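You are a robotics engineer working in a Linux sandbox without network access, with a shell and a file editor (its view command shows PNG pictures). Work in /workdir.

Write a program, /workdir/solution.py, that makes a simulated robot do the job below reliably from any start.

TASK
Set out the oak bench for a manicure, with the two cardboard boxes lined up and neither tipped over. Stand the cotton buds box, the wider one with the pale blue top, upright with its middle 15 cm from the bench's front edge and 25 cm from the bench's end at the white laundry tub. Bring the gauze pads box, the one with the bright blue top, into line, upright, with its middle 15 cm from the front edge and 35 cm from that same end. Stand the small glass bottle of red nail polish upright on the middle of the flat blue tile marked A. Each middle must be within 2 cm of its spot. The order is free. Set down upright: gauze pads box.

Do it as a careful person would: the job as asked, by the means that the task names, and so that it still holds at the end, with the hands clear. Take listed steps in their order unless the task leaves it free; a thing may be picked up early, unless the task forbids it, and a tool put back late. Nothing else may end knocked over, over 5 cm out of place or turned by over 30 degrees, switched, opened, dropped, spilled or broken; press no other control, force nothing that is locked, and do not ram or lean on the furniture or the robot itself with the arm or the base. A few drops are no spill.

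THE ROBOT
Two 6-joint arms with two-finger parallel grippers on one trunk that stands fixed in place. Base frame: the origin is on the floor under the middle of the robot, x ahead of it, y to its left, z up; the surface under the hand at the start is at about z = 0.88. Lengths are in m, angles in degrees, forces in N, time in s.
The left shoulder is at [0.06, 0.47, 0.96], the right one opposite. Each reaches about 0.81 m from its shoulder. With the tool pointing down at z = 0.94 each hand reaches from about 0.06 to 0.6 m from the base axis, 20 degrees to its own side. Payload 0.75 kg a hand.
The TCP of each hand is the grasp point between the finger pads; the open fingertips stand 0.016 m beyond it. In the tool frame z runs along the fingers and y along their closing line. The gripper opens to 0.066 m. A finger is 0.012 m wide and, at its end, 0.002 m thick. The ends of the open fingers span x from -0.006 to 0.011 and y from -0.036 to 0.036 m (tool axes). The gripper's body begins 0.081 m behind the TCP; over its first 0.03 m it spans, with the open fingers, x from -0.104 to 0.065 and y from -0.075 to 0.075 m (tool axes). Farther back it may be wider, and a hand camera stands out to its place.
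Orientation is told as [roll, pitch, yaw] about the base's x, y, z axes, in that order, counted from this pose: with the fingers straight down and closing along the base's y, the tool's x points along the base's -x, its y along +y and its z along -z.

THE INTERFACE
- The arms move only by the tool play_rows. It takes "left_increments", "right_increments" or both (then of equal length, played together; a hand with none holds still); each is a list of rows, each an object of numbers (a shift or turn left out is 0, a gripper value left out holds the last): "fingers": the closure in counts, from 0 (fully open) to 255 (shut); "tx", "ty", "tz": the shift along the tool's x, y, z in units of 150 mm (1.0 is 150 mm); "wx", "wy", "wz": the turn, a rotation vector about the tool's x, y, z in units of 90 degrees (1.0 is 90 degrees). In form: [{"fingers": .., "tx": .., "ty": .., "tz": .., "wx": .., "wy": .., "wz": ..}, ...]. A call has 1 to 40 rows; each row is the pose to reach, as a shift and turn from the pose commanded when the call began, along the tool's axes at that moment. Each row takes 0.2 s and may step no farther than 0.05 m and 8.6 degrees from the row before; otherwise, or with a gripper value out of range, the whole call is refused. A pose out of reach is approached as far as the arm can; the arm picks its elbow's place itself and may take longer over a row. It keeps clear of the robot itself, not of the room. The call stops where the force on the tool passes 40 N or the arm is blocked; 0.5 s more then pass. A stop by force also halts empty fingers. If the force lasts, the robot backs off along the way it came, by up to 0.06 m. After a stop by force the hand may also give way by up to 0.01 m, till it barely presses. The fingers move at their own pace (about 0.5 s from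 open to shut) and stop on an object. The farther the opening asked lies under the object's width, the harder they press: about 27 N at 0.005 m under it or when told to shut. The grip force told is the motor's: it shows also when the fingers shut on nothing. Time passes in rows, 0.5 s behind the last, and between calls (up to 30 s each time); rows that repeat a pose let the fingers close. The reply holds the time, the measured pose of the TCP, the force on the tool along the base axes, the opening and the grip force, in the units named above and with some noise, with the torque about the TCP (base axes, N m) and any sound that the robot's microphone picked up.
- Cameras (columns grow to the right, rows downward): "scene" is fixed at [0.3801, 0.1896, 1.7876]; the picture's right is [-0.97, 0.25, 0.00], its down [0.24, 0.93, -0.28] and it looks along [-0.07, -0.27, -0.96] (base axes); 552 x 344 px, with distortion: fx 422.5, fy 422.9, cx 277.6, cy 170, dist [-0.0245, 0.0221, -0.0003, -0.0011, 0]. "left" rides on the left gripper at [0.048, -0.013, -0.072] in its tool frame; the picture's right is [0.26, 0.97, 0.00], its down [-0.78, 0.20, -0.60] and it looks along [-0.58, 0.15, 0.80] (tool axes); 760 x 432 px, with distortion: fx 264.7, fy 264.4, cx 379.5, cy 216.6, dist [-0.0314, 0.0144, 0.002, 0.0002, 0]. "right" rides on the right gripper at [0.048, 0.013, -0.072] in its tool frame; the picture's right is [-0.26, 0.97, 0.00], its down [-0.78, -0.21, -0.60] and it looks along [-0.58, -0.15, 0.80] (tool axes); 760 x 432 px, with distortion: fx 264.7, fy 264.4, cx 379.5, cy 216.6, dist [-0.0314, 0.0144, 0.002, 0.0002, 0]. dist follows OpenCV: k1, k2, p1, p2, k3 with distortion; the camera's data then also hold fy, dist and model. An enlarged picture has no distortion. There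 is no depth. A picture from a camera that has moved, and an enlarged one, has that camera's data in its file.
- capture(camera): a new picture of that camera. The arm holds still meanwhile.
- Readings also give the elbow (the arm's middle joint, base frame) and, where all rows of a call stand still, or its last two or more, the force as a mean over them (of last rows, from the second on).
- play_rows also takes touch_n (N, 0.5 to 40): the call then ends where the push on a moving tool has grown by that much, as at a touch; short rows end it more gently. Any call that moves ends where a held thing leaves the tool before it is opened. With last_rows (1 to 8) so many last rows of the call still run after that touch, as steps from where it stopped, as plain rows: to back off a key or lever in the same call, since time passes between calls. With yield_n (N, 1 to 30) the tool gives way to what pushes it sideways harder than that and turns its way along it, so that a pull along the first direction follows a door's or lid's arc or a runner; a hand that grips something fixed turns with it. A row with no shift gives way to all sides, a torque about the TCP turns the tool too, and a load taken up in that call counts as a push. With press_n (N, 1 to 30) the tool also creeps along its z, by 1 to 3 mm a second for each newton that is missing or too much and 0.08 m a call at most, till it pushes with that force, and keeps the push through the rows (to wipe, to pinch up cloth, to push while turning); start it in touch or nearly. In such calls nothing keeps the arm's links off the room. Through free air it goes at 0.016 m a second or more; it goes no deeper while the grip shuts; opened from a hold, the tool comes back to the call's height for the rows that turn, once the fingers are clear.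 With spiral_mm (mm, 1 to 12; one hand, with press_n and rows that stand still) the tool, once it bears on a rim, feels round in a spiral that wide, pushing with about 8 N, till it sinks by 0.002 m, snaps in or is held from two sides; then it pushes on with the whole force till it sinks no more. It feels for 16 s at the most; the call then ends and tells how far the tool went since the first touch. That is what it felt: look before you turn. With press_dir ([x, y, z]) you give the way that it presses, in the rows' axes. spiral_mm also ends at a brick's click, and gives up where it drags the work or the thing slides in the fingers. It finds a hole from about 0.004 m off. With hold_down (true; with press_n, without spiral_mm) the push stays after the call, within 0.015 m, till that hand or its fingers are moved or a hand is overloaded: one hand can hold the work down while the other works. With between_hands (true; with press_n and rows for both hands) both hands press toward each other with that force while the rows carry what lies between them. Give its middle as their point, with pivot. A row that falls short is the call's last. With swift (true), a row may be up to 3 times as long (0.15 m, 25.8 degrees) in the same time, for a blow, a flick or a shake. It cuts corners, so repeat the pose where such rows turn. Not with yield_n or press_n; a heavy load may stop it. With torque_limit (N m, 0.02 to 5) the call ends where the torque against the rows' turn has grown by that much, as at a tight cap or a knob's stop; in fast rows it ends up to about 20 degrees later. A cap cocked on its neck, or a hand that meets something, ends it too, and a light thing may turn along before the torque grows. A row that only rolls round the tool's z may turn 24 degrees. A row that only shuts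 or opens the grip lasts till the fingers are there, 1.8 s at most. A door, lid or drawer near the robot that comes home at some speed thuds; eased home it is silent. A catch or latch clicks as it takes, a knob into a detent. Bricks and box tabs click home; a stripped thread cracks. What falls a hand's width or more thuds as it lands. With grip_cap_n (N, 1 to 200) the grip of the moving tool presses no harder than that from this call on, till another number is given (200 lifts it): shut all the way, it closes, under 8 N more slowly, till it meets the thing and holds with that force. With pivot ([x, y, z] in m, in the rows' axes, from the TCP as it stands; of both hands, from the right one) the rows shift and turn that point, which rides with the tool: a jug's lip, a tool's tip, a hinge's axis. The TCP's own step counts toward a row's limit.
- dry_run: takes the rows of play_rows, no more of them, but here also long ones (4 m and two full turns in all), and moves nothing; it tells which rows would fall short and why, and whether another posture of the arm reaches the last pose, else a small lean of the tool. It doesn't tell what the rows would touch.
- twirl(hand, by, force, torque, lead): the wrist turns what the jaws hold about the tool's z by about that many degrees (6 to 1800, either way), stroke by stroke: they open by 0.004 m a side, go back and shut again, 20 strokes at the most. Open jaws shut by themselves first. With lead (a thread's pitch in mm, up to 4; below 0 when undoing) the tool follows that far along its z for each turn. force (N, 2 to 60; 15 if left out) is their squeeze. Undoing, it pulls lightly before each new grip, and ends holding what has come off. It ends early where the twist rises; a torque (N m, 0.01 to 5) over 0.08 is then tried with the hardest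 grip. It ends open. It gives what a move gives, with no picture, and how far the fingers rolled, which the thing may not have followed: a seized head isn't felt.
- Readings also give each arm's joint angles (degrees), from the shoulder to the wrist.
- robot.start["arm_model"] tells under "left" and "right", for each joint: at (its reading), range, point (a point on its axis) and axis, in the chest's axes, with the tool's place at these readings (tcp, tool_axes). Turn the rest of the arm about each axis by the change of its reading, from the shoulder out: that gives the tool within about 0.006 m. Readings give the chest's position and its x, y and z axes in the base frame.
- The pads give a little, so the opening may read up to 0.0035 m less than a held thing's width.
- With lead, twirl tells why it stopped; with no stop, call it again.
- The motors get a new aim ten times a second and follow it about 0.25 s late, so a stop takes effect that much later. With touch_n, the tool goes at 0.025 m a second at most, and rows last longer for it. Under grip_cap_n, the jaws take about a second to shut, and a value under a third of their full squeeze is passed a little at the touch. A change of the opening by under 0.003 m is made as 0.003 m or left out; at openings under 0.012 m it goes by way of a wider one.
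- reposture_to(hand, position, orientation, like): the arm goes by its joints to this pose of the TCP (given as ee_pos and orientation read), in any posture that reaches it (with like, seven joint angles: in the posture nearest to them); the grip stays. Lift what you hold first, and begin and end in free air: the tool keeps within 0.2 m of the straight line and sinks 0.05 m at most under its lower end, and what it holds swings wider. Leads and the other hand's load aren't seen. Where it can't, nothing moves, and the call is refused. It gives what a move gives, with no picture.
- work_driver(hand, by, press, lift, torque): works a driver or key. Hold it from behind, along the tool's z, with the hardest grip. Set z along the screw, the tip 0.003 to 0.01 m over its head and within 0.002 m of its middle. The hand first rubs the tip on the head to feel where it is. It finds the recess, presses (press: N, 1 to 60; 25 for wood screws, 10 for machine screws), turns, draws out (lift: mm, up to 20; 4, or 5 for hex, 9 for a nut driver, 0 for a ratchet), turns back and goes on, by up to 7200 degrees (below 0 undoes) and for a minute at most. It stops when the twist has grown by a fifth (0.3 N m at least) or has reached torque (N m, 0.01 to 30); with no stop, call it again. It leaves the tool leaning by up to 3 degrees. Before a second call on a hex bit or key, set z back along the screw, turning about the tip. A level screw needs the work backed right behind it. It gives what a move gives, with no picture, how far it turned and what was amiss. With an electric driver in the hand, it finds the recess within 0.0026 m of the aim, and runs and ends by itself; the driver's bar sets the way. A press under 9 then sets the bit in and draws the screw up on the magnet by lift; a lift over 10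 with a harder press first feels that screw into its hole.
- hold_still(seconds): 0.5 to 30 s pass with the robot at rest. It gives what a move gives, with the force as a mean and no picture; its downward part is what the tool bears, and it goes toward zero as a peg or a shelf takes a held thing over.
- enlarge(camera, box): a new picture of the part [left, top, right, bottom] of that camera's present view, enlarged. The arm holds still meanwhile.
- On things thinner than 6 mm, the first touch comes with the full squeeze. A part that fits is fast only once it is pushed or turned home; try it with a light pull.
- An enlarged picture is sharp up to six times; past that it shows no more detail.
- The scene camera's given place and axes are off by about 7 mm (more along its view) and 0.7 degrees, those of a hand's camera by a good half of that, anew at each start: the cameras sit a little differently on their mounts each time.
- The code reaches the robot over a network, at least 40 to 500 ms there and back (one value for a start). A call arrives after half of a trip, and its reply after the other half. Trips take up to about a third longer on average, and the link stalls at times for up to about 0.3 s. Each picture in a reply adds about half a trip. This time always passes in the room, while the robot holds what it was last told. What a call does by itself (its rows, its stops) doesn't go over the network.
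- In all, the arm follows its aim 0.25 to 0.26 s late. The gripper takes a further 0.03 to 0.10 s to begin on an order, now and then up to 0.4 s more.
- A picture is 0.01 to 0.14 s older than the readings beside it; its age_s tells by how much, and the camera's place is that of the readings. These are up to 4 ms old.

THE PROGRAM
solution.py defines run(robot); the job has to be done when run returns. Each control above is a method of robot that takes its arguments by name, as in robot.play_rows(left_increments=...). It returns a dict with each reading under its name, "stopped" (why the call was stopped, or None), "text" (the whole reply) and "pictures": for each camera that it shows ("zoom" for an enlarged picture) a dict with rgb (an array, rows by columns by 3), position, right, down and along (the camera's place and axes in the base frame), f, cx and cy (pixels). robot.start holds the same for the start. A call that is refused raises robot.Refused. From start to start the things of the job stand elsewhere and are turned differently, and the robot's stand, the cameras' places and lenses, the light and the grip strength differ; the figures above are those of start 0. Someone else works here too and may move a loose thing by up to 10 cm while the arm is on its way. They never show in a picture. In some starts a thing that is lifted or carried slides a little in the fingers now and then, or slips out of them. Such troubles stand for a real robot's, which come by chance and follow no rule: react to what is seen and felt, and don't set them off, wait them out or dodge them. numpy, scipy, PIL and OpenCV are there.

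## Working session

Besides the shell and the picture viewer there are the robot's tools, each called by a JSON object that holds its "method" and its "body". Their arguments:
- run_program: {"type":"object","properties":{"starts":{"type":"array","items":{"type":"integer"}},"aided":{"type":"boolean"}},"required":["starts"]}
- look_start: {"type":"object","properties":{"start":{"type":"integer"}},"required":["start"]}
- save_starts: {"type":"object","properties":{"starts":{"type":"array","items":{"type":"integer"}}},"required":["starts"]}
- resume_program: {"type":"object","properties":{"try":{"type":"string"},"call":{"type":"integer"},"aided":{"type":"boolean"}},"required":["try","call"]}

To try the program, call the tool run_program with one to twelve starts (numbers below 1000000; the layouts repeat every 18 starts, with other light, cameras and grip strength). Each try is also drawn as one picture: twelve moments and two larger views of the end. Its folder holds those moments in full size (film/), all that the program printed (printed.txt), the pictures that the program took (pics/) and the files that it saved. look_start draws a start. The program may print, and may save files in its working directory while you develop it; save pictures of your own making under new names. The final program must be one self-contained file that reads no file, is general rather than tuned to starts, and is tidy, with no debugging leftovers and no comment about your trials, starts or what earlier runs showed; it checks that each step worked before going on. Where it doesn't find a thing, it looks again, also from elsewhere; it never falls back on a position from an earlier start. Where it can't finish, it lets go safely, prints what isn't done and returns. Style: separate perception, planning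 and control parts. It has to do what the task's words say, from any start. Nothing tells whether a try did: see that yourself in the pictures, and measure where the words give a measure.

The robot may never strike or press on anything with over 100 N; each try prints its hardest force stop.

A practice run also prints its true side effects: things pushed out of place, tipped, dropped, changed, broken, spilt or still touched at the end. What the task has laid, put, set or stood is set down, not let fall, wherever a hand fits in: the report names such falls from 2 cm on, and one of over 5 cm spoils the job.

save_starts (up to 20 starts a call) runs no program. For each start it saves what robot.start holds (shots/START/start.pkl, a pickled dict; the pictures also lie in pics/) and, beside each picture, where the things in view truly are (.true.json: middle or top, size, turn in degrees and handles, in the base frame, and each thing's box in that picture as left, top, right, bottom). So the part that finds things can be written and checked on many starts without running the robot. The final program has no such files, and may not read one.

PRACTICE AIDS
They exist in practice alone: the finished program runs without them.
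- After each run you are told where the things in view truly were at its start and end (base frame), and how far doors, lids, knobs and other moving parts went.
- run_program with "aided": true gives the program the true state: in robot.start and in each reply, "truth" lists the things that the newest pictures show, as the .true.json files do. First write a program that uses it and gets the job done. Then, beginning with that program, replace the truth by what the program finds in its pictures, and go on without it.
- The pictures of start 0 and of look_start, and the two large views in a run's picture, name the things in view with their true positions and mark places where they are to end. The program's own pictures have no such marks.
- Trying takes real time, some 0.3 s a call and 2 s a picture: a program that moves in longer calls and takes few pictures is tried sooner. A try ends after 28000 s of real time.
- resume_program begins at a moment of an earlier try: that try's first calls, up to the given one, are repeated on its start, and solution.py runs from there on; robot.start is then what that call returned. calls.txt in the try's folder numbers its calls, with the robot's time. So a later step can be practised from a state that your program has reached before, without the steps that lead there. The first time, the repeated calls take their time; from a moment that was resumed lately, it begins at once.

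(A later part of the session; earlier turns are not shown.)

View /workdir/dev/t.png

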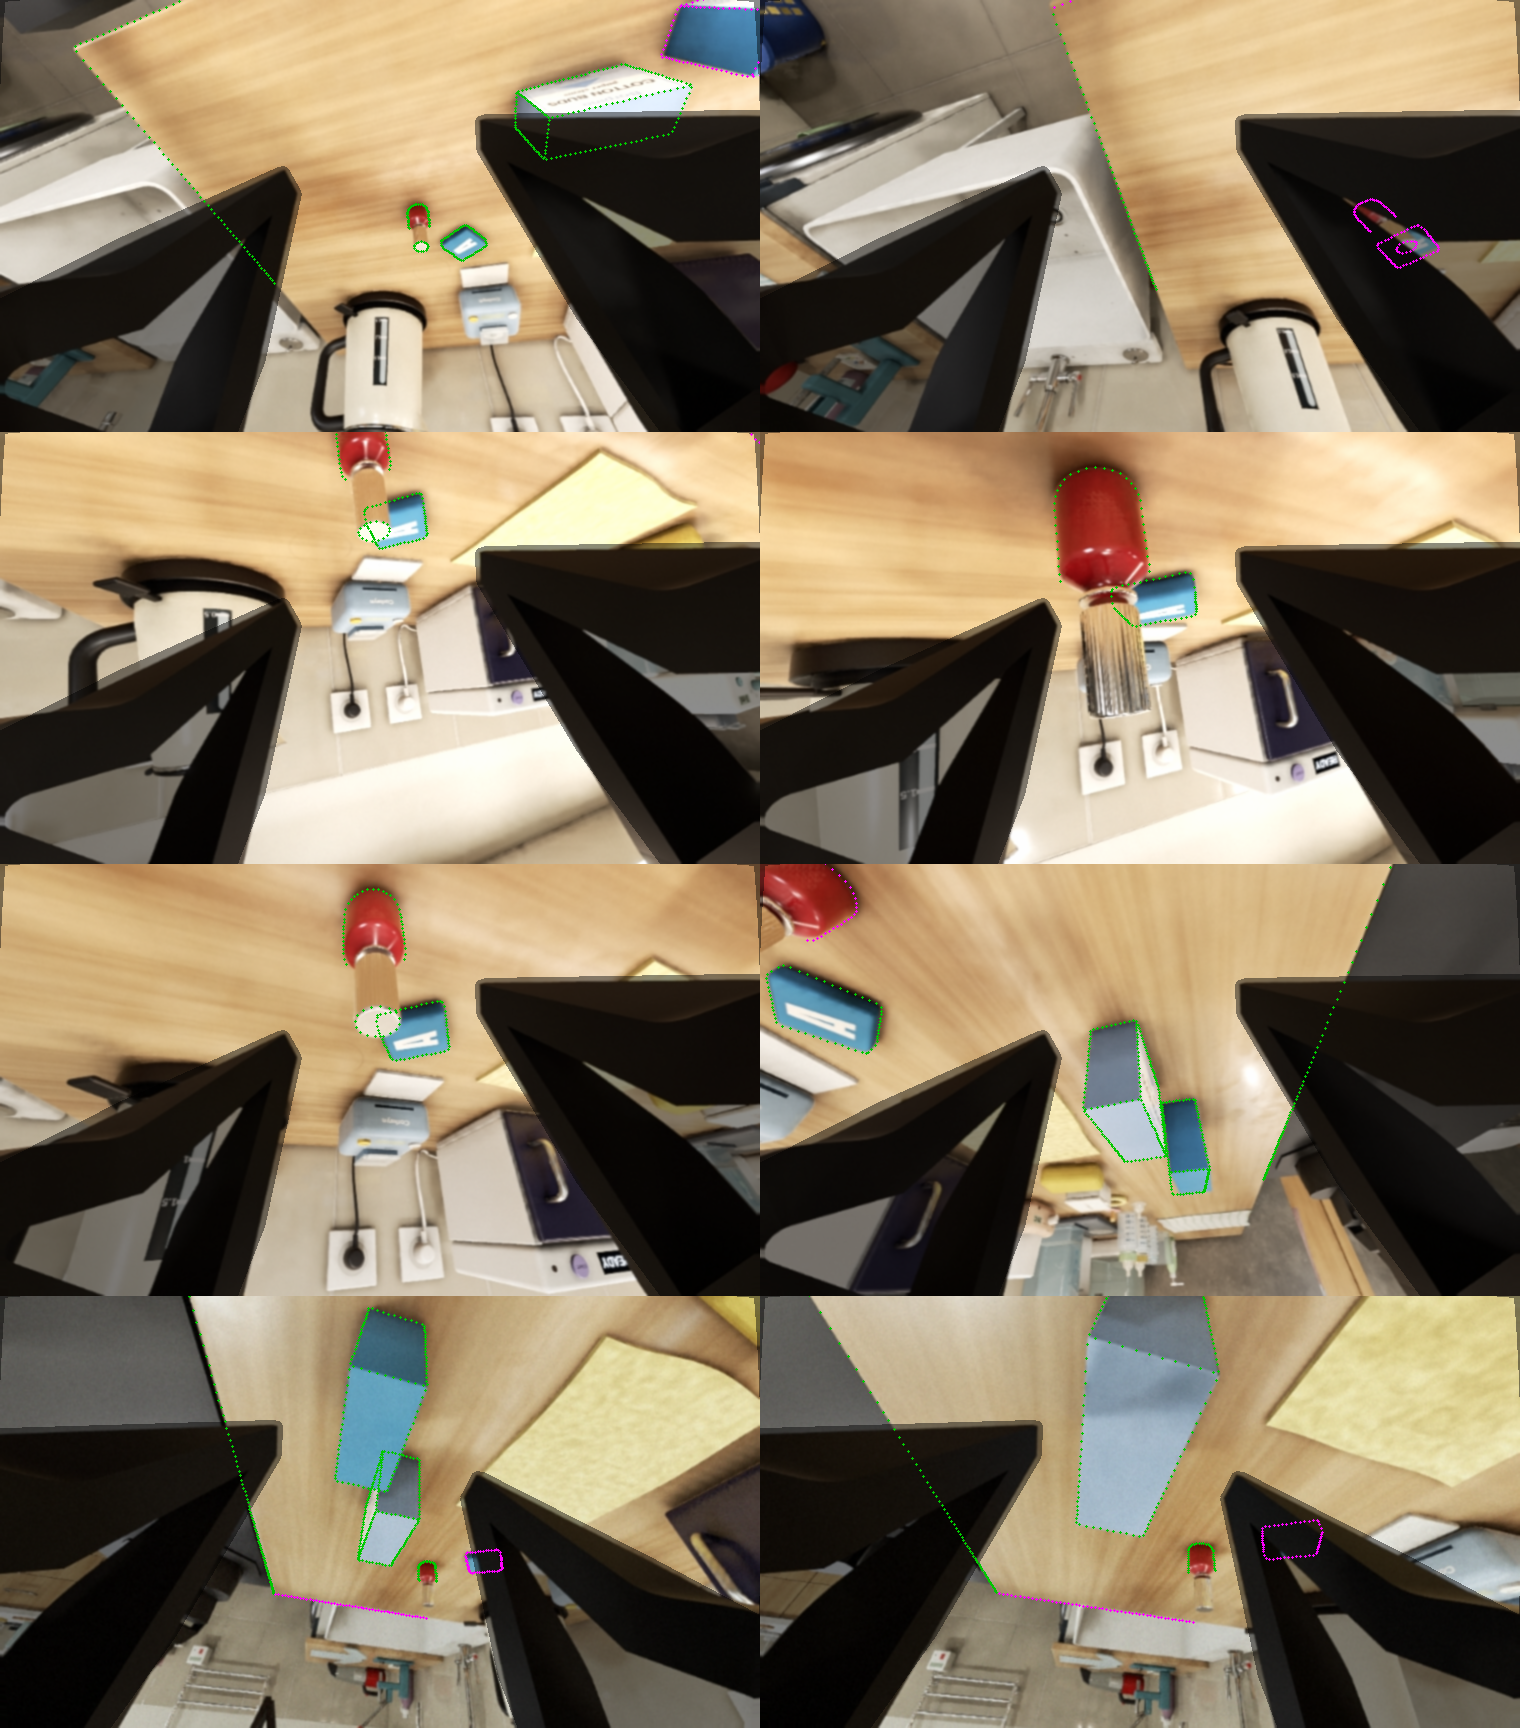

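```bash
cd /workdir; ls; ls src dev runs; cat src/00_head.py
```

```text
dev
pics
runs
shots
solution.py
src
start0
dev:
a1.py
base.py
e1.py
e2.py
e3.py
fing.py
fing2.py
geo.py
kin.py
lefts.png
lib.py
mont.py
ortho.png
rights.png
scenes0.png
scenes1.png
t.png
tab.py
tips.py

runs:
002_start5
004_start0
005_start5
006_start22
006_start27
006_start5

src:
00_head.py
10_picture.py
20_survey.py
"""Sets out the oak bench for a manicure.

Perception fits the outlines of the things and of the bench's edges to the pictures, and keeps
one estimate of where they stand and of how far the cameras and hands are from their readings.
Planning picks an order, a grip and a low way across the bench for each thing.
Control moves the arms, guides each grasp by the hand's camera and checks every step.
"""
import itertools
from dataclasses import dataclass, replace

import cv2
import numpy as np
from scipy import sparse
from scipy.linalg import block_diag
from scipy.optimize import least_squares
from scipy.sparse.csgraph import dijkstra
from scipy.spatial.transform import Rotation

# ---------------------------------------------------------------------------------------------
# The job, its things and the robot's hands (metres, radians, base frame)
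# ---------------------------------------------------------------------------------------------

HANDS = ("left", "right")
BENCH_Z = 0.88
BENCH_THICKNESS = 0.03
UP = np.array([0.0, 0.0, 1.0])


@dataclass(frozen=True)
class Thing:
    """A thing of the job. Its own frame lies at the middle of its foot, x along its length."""
    name: str
    shape: str
    size: tuple
    colour: str


COTTON = Thing("cotton buds box", "box", (0.100, 0.040, 0.080), "pale")
GAUZE = Thing("gauze pads box", "box", (0.085, 0.040, 0.085), "bright")
BOTTLE = Thing("nail polish bottle", "bottle", (0.030, 0.030, 0.073), "red")
TILE = Thing("tile", "tile", (0.052, 0.052, 0.014), "bright")
THINGS = (COTTON, GAUZE, TILE, BOTTLE)

# Where the boxes belong: distance from the bench's front edge and from its end at the tub.
SPOTS = {COTTON: (0.15, 0.25), GAUZE: (0.15, 0.35)}
TOLERANCE = 0.02

# The bottle's profile as (radius, height) rings.
BOTTLE_BODY = ((0.0140, 0.0005), (0.0150, 0.0030), (0.0150, 0.0300))
BOTTLE_CAP = ((0.0095, 0.0400), (0.0092, 0.0728))

FULL_OPENING = 0.066
FINGERTIP_Z = 0.016
# Corners of the finger on the tool's +y side, with y counted from half the opening.
FINGER = np.array([[0.0172, 0.0222, -0.030], [0.0080, 0.0023, 0.016], [0.0080, 0.0003, 0.016],
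                   [-0.0020, 0.0003, 0.016], [-0.0202, 0.0052, -0.036], [-0.0020, 0.0023, 0.016],
                   [-0.0180, 0.0222, -0.030], [0.0230, 0.0052, -0.036],
                   [0.0240, 0.0070, -0.055], [0.0240, 0.0240, -0.055],
                   [0.0200, 0.0070, -0.075], [0.0200, 0.0240, -0.075],
                   [-0.0200, 0.0070, -0.075], [-0.0200, 0.0240, -0.075]])
# Blocks of the hand behind the fingers, as (least corner, greatest corner) in the tool frame.
HAND_BLOCKS = np.array([[[-0.020, -0.075, -0.103], [0.020, 0.075, -0.075]],
                        [[0.020, -0.022, -0.105], [0.065, 0.022, -0.068]],
                        [[-0.104, -0.024, -0.145], [-0.040, 0.024, -0.088]],
                        [[-0.035, -0.032, -0.230], [0.035, 0.032, -0.100]]])
WRIST_Z = -0.2


# ---------------------------------------------------------------------------------------------
# Geometry
# ---------------------------------------------------------------------------------------------

TOOL_DOWN = np.diag([-1.0, 1.0, -1.0])


def unit(v):
    return v / np.maximum(np.linalg.norm(v, axis=-1, keepdims=True), 1e-12)


def wrap(angle, period=2 * np.pi):
    return (angle + period / 2) % period - period / 2


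def turn(rotvec):
    return cv2.Rodrigues(np.asarray(rotvec, float))[0]


def rotvec_of(axes):
    return Rotation.from_matrix(axes).as_rotvec()


def yawed(angle):
    return turn(UP * angle)


@dataclass(frozen=True, eq=False)
class Frame:
    """A place and three axes (the columns of a rotation matrix)."""
    origin: np.ndarray
    axes: np.ndarray

    def to_base(self, points):
        return points @ self.axes.T + self.origin

    def to_own(self, points):
        return (points - self.origin) @ self.axes

    def inverse(self):
        return Frame(-self.origin @ self.axes, self.axes.T)

    def __matmul__(self, other):
        return Frame(self.to_base(other.origin), self.axes @ other.axes)

    def nudged(self, shift, rotvec=(0.0, 0.0, 0.0)):
        """This frame shifted and turned about its origin, both along the base's axes."""
        return Frame(self.origin + shift, turn(rotvec) @ self.axes)


def standing(pose, foot=BENCH_Z):
    """The frame of something that stands upright at pose = (x, y, yaw)."""
    return Frame(np.array([pose[0], pose[1], foot]), yawed(pose[2]))


def read_tool(reply, hand):
    axes = Rotation.from_euler("xyz", reply[hand + "_orientation"], degrees=True).as_matrix()
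    return Frame(np.array(reply[hand + "_ee_pos"], float), axes @ TOOL_DOWN)


def rings(profile, count=24):
    angles = np.linspace(0, 2 * np.pi, count, endpoint=False)
    return np.array([[r * np.cos(a), r * np.sin(a), z] for r, z in profile for a in angles])


def corners(thing):
    """Points in the thing's own frame whose convex hull is its shape."""
    length, width, height = thing.size
    signs = np.array([[1, 1, 1], [-1, 1, 1], [-1, -1, 1], [1, -1, 1]])
    if thing.shape == "bottle":
        return rings(BOTTLE_BODY + BOTTLE_CAP)
    if thing.shape == "box":
        return np.vstack([signs * [length / 2, width / 2, z] for z in (0.0, height)])
    rounded = [[length / 2 - a, width / 2 - b, z]
               for a, b in ((0.0, 0.004), (0.004, 0.0), (0.0012, 0.0012))
               for z in (0.002, height - 0.002)]
    rounded += [[length / 2 - 0.002, width / 2 - 0.002, z] for z in (0.0, height)]
    return np.vstack([signs * point for point in rounded])


def finger_corners(side, opening):
    return (FINGER + [0.0, opening / 2, 0.0]) * [1, side, 1]


def block_corners(block):
    return np.array(list(itertools.product(*block.T)))
```

```bash
cd /workdir; cat src/10_picture.py
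```

```text
# ---------------------------------------------------------------------------------------------
# Perception: pictures and outlines
# ---------------------------------------------------------------------------------------------

OAK_CHROMA = np.array([0.18, -0.33])
NEAREST = 0.012


def ramp(values, low, high):
    return np.clip((values - low) / (high - low), 0.0, 1.0).astype(np.float32)


class Picture:
    """An undistorted picture with its colour cues, each a map of values from 0 to 1."""

    def __init__(self, data):
        axes = np.array([data["right"], data["down"], data["along"]], float).T
        self.given = Frame(np.array(data["position"], float), Rotation.from_matrix(axes).as_matrix())
        self.focal = np.array([data["f"], data.get("fy", data["f"])])
        self.centre = np.array([data["cx"], data["cy"]])
        rgb = np.ascontiguousarray(data["rgb"], np.float32)
        self.height, self.width = rgb.shape[:2]
        self.clear = np.ones(rgb.shape[:2], np.float32)
        if "dist" in data:
            rgb = self._undistorted(rgb, np.array(data["dist"], float))
        self.rgb = cv2.GaussianBlur(rgb, (0, 0), 0.7)
        self.cues = self._colour_cues()

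    def _undistorted(self, rgb, dist):
        lens = np.array([[self.focal[0], 0, self.centre[0]], [0, self.focal[1], self.centre[1]], [0, 0, 1]])
        maps = cv2.initUndistortRectifyMap(lens, dist, None, lens, (self.width, self.height), cv2.CV_32F)
        self.clear = cv2.remap(self.clear, *maps, cv2.INTER_NEAREST)
        return cv2.remap(rgb, *maps, cv2.INTER_LINEAR, borderMode=cv2.BORDER_REPLICATE)

    def _colour_cues(self):
        """Colour classes, after the oak in view has been used to balance colour and exposure."""
        logs = np.log(self.rgb + 8)
        chroma = np.dstack([logs[..., 0] - logs[..., 1], logs[..., 2] - logs[..., 1]])
        level = self.rgb.max(axis=2)
        oak = (np.abs(chroma - OAK_CHROMA) < [0.13, 0.13]).all(axis=2) & (level > 110)
        oak_level = 190.0
        if oak.mean() > 0.03:
            chroma += np.clip(OAK_CHROMA - np.median(chroma[oak], axis=0), -0.08, 0.08)
            oak_level = np.median(level[oak])
        redness, blueness = chroma[..., 0], chroma[..., 1] - chroma[..., 0]
        level = level / oak_level
        lit = ramp(level, 0.22, 0.40)
        bright = ramp(-redness, 0.17, 0.32) * ramp(level, 0.12, 0.25)
        cool = np.maximum(ramp(blueness, -0.42, -0.14) * lit, bright)
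        return {"red": ramp(redness, 0.40, 0.70) * ramp(level, 0.15, 0.30),
                "bright": bright,
                "pale": ramp(blueness, -0.02, 0.06) * (1 - bright) * ramp(level, 0.45, 0.60),
                "cool": cool,
                "pale outline": cool - 0.5 * bright,
                "bright outline": 0.5 * cool + 0.5 * bright,
                "oak": ramp(level * (1 - np.exp(blueness)), 0.05, 0.30),
                "dark": 1 - ramp(level, 0.30, 0.60)}

    def project(self, camera, points):
        own = camera.to_own(points)
        return own[..., :2] / np.maximum(own[..., 2:], 1e-4) * self.focal + self.centre

    def sample(self, image, pixels):
        """Values of a map at pixels of any shape; zero outside the picture."""
        flat = np.clip(pixels, -9, 9999).reshape(-1, 2).astype(np.float32)
        padded = np.vstack([flat, np.zeros((-len(flat) % 256 or 256, 2), np.float32)]).reshape(-1, 256, 2)
        values = cv2.remap(image, padded, None, cv2.INTER_LINEAR)
        return values.reshape(-1, *image.shape[2:])[:len(flat)].reshape(*pixels.shape[:-1], *image.shape[2:])

    def hull_mask(self, camera, points, margin):
        """The pixels that a convex body covers, and `margin` pixels round them."""
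        mask = np.zeros((self.height, self.width), np.uint8)
        own = camera.to_own(points)
        ahead, behind = own[own[:, 2] >= NEAREST], own[own[:, 2] < NEAREST]
        if len(ahead):
            cuts = [a + (b - a) * (a[2] - NEAREST) / (a[2] - b[2]) for a in ahead for b in behind]
            pixels = self.project(camera, camera.to_base(np.vstack([ahead, *cuts])))
            hull = cv2.convexHull(np.round(pixels).astype(np.int32))
            cv2.fillConvexPoly(mask, hull, 1)
            cv2.polylines(mask, [hull], True, 1, max(1, 2 * margin))
        return mask.astype(np.float32)

    def hide(self, camera, points, margin):
        self.clear = self.clear * (1 - self.hull_mask(camera, points, margin))


@dataclass(eq=False)
class Outline:
    """Points on a body's edges, each with the direction that leads out of it as the eye sees it.

    Going outward, the named cue falls; with no cue, the colour changes in some way.
    """
    points: np.ndarray
    outward: np.ndarray
    cue: str


def outline_along(segments, eye, inner, cue, spacing):
    points, tangents = [np.zeros((0, 3))], [np.zeros((0, 3))]
    for a, b in segments:
        count = max(1, round(np.linalg.norm(b - a) / spacing))
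        points.append(a + np.outer((np.arange(count) + 0.5) / count, b - a))
        tangents.append(np.tile(b - a, (count, 1)))
    points = np.vstack(points)
    outward = unit(np.cross(np.vstack(tangents), points - eye))
    outward *= np.sign(np.sum(outward * (points - inner), axis=1))[:, None]
    return Outline(points, outward, cue)


def rim(points, eye):
    """Index pairs of the edges that bound a convex body as the eye sees it."""
    rays = unit(points - eye)
    ahead = unit(rays.mean(axis=0))
    across = np.linalg.svd(ahead[None])[2][1:]
    flat = rays @ across.T / np.maximum(rays @ ahead, 0.02)[:, None]
    hull = cv2.convexHull(flat.astype(np.float32), returnPoints=False).ravel()
    return list(zip(hull, np.roll(hull, -1)))


def silhouette(points, eye, cue, spacing):
    segments = [(points[i], points[j]) for i, j in rim(points, eye)]
    return outline_along(segments, eye, points.mean(axis=0), cue, spacing)


def box_creases(thing, eye, spacing):
    """The edges between two faces of a box that both face the eye."""
    points, middle = corners(thing), UP * thing.size[2] / 2
    half = np.array(thing.size) / 2
    facing = np.sign(eye - middle) * (np.abs(eye - middle) - half > 0.04 * np.linalg.norm(eye - middle))
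    sides = np.sign(points - middle)
    segments = [(points[i], points[j]) for i, j in itertools.combinations(range(8), 2)
                if np.sum((sides[i] == sides[j]) & (sides[i] == facing)) == 2]
    return outline_along(segments, eye, middle, None, spacing)


def bottle_outlines(eye):
    """The red body's rim where the cap leaves it free, and the cap's top."""
    sight = unit(eye - UP * 0.03)
    glass_mirrors_bench = sight[2] > np.cos(np.radians(35))
    body = silhouette(rings(BOTTLE_BODY[-1:] if glass_mirrors_bench else BOTTLE_BODY, 32), eye, "red", 0.003)
    shoulder = BOTTLE_BODY[-1][1]
    towards_eye = body.points[:, None] + np.linspace(0, 0.08, 41)[:, None] * unit(eye - body.points)[:, None]
    covered = ((np.linalg.norm(towards_eye[..., :2], axis=2) < 0.0125) & (towards_eye[..., 2] > shoulder)
               & (towards_eye[..., 2] < BOTTLE.size[2] + 0.002)).any(axis=1)
    if sight[2] < np.sin(np.radians(40)):
        covered |= body.outward[:, 2] > 0.35
    outlines = [Outline(body.points[~covered], body.outward[~covered], "red")]
    if unit(eye - UP * BOTTLE.size[2])[2] > 0.4:
        outlines.append(silhouette(rings(BOTTLE_CAP[-1:], 16), eye, "cool", 0.004))
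    return outlines


def thing_outlines(thing, eye):
    """The outlines of a thing in its own frame, for an eye given in that frame."""
    if thing.shape == "bottle":
        return bottle_outlines(eye)
    if thing.shape == "tile":
        return [silhouette(corners(thing), eye, "bright", 0.004)]
    return [silhouette(corners(thing), eye, thing.colour + " outline", 0.004), box_creases(thing, eye, 0.004)]


def bench_outlines(eye):
    """The front edge and the end of the bench, whose frame lies at the corner between them."""
    outlines = []
    for across, far in ((0, [0.0, 0.95, 0.0]), (1, [0.42, 0.0, 0.0])):
        corner = -UP * BENCH_THICKNESS * (eye[across] < 0)
        outlines.append(outline_along([(corner, corner + far)], eye, np.array([0.3, 0.5, 0.0]), "oak", 0.008))
    return outlines


def colour_spots(thing):
    """Points in the thing's own frame at which its colour shows from above."""
    length, width, height = thing.size
    if thing.shape == "bottle":
        return rings([(0.0125, BOTTLE_BODY[-1][1])], 12)
    if thing.shape == "tile":
        return rings([(0.021, height)], 12)
    return np.array([[x * length, y * width, height] for x in np.linspace(-0.4, 0.4, 5) for y in (-0.3, 0.0, 0.3)])


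@dataclass(eq=False)
class Edges:
    """Where the points of an outline were found: a pixel on the edge, and the edge's normal."""
    points: np.ndarray
    pixels: np.ndarray
    normals: np.ndarray
    slack: np.ndarray
    in_view: int


def trace(picture, camera, frame, outline, reach, clear):
    """Looks across an outline for its edge, up to `reach` times each point's slack away."""
    points = frame.to_base(outline.points)
    depth = camera.to_own(points)[:, 2]
    pixels = picture.project(camera, points)
    keep = (depth > 2 * NEAREST) & (picture.sample(clear, pixels) > 0.99)
    points, depth, pixels = points[keep], depth[keep], pixels[keep]
    outward = outline.outward[keep] @ frame.axes.T
    tangent = np.cross(outward, points - camera.origin)
    along = unit(picture.project(camera, points + 1e-4 * unit(tangent)) - pixels)
    normals = along[:, ::-1] * [1, -1]
    normals *= np.sign(np.sum(normals * (picture.project(camera, points + 1e-4 * outward) - pixels), axis=1))[:, None]
    slack = 0.8 + 0.0005 * picture.focal[0] / depth
    if not len(points):
        return Edges(outline.points[keep], pixels, normals, slack, 0)

    span = int(np.ceil(reach * slack.max())) + 5
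    offsets = np.arange(-span, span + 1.0)
    across = pixels[:, None] + offsets[:, None] * normals[:, None]
    colours = picture.sample(picture.rgb, across)
    change = np.linalg.norm(np.roll(colours, -1, axis=1) - np.roll(colours, 1, axis=1), axis=2)

    def mean_at(values, shifts):
        return np.mean([np.roll(values, -shift, axis=1) for shift in shifts], axis=0)

    if outline.cue:
        cue = picture.sample(picture.cues[outline.cue], across)
        step = mean_at(cue, (-3, -2, -1)) - mean_at(cue, (1, 2, 3))
        score = np.where(step > 0.25, step * np.sqrt(change), 0.0)
    else:
        score = np.where(change > 9, np.sqrt(change), 0.0)
    nearness = 1 - 0.5 * (offsets / (reach * slack[:, None])) ** 2
    score *= np.where(nearness >= 0.5, nearness, 0.0)
    score *= mean_at(picture.sample(clear, across), (-2, 0, 2)) > 0.99

    rows, best = np.arange(len(points)), score.argmax(axis=1)
    found = score[rows, best] > 0
    window = np.clip(best[:, None] + np.arange(-2, 3), 0, 2 * span)
    weights = change[rows[:, None], window] ** 3 + 1e-9
    shift = np.sum(weights * offsets[window], axis=1) / weights.sum(axis=1)
    pixels = pixels + shift[:, None] * normals
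    return Edges(outline.points[keep][found], pixels[found], normals[found], slack[found], len(points))


def misses(picture, camera, frame, edges):
    """How far each point's image lies from its edge, in units of its slack."""
    gaps = picture.project(camera, frame.to_base(edges.points)) - edges.pixels
    return np.sum(gaps * edges.normals, axis=1) / edges.slack


def contrast(picture, camera, frame, outlines, shifts, probe, least):
    """For each shift of a body: the mean fall of the cues across its outlines.

    The mean is taken over at least `least` points, so that a body barely in view scores low.
    """
    total, count = 0.0, 0.0
    for outline in outlines:
        if outline.cue and len(outline.points):
            points = frame.to_base(outline.points)
            pixel = np.linalg.norm(points - camera.origin, axis=1, keepdims=True) / picture.focal[0]
            step = outline.outward @ frame.axes.T * np.maximum(probe, 2.5 * pixel)
            sides = [picture.project(camera, side + shifts[:, None]) for side in (points - step, points + step)]
            seen = picture.sample(picture.clear, sides[0]) * picture.sample(picture.clear, sides[1])
            inner, outer = (picture.sample(picture.cues[outline.cue], side) for side in sides)
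            total, count = total + np.sum((inner - outer) * seen, axis=1), count + seen.sum(axis=1)
    return total / np.maximum(count, least)


def lattice(*axes):
    return np.stack(np.meshgrid(*axes, indexing="ij"), axis=-1).reshape(-1, len(axes))


def span(half, step):
    return np.arange(-round(half / step), round(half / step) + 1) * step


def foot_height(thing, place, tile):
    """The bottle stands on the tile where it is over it; all else stands on the bench."""
    on_tile = thing is BOTTLE and tile is not None and np.linalg.norm(place[:2] - tile[:2]) < 0.028
    return BENCH_Z + TILE.size[2] * on_tile


def best_pose(picture, camera, thing, foot, middle, shifts, yaws):
    """The (score, pose) among shifts from `middle` and yaws that suits the picture best."""
    shifts = np.column_stack([shifts, np.zeros(len(shifts))])
    best = (-np.inf, None)
    for yaw in yaws:
        frame = standing([*middle, yaw], foot)
        outlines = [Outline(o.points[::2], o.outward[::2], o.cue)
                    for o in thing_outlines(thing, frame.to_own(camera.origin))]
        least = 0.5 * sum(len(o.points) for o in outlines if o.cue)
        spots = picture.project(camera, frame.to_base(colour_spots(thing)) + shifts[:, None])
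        seen = picture.sample(picture.clear, spots)
        colour = (picture.sample(picture.cues[thing.colour], spots) * seen).sum(axis=1) / np.maximum(seen.sum(axis=1), 4)
        scores = np.minimum(colour, 0.8) * (0.2 + contrast(picture, camera, frame, outlines, shifts, 0.004, least))
        k = scores.argmax()
        best = max(best, (scores[k], np.array([*(middle + shifts[k, :2]), yaw])), key=lambda found: found[0])
    return best


def likely_poses(picture, camera, thing, tile, region):
    """Poses within region = (x0, y0, x1, y1) at which the thing may be standing, best first."""
    cell = 0.004
    xs, ys = np.arange(region[0], region[2], cell), np.arange(region[1], region[3], cell)
    cells = lattice(xs, ys, [BENCH_Z + colour_spots(thing)[0, 2]]).reshape(len(xs), len(ys), 3)
    pixels = picture.project(camera, cells)
    coloured = picture.sample(picture.cues[thing.colour] * picture.clear, pixels) > 0.5
    patches = cv2.morphologyEx(coloured.astype(np.uint8), cv2.MORPH_CLOSE, np.ones((3, 3), np.uint8))
    count, labels, stats, _ = cv2.connectedComponentsWithStats(patches)
    smallest = {"box": 40, "tile": 25, "bottle": 4}[thing.shape]
    period = {"box": np.pi, "tile": np.pi / 2, "bottle": 0.01}[thing.shape]
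    found = []
    for label in sorted(range(1, count), key=lambda k: -stats[k, cv2.CC_STAT_AREA])[:5]:
        if stats[label, cv2.CC_STAT_AREA] < smallest:
            break
        patch = (labels == label).astype(np.uint8)
        middle = cells[patch > 0][:, :2].mean(axis=0)
        places = cells[cv2.dilate(patch, np.ones((7, 7), np.uint8)) > 0][:, :2]
        places = places[np.argsort(np.linalg.norm(places - middle, axis=1))[:1500]]
        foot = foot_height(thing, middle, tile)
        _, pose = best_pose(picture, camera, thing, foot, middle, places - middle, np.arange(0, period, np.radians(10)))
        foot = foot_height(thing, pose, tile)
        yaws = pose[2] + span(min(np.radians(7.5), period / 4), np.radians(2.5))
        found.append(best_pose(picture, camera, thing, foot, pose[:2], lattice(*[span(0.012, 0.002)] * 2), yaws))
    return [pose for score, pose in sorted(found, key=lambda f: -f[0]) if score > 0.22]


def likely_bench(picture, camera, pose, edge, play, twist):
    """The bench pose near `pose` at which its front edge (0) or its end (1) shows best, or None."""
    best = (0.4, None)
    for yaw in pose[2] + span(twist, np.radians(0.5)):
        frame = standing([pose[0], pose[1], yaw])
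        outline = bench_outlines(frame.to_own(camera.origin))[edge]
        shifts = np.outer(span(play, 0.003), frame.axes[:, edge])
        scores = contrast(picture, camera, frame, [outline], shifts, 0.004, 16)
        k = scores.argmax()
        if scores[k] > best[0]:
            best = (scores[k], np.array([*(pose[:2] + shifts[k, :2]), yaw]))
    return best[1]


def locate_hand_camera(picture, tool):
    """The hand camera's frame in the tool frame, from where it sees the open fingertips, or None."""
    camera, own = tool.inverse() @ picture.given, standing([0, 0, 0], 0)
    outlines = []
    for side in (-1, 1):
        a, b, c, d, e = tip = finger_corners(side, FULL_OPENING)[:5]
        segments = [(b + 0.08 * (a - b), b + 0.5 * (a - b)), (c, d), (d + 0.08 * (e - d), d + 0.5 * (e - d))]
        outlines.append(outline_along(segments, camera.origin, tip.mean(axis=0), "dark", 0.002))
    shifts = lattice(*[span(0.016, 0.002)] * 3)
    camera = camera.nudged(-shifts[contrast(picture, camera, own, outlines, shifts, 0.0015, 10).argmax()])
    for reach in (3, 2, 1.5):
        edges = [trace(picture, camera, own, outline, reach, picture.clear) for outline in outlines]
        if any(len(e.points) < 0.6 * len(o.points) for e, o in zip(edges, outlines)):
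            return None

        def residuals(shift):
            return np.concatenate([misses(picture, camera.nudged(shift), own, e) for e in edges])

        fit = least_squares(residuals, np.zeros(3), loss="cauchy", f_scale=0.3, x_scale=0.001)
        camera = camera.nudged(fit.x)
    return camera if np.median(np.abs(fit.fun)) < 0.3 else None
```

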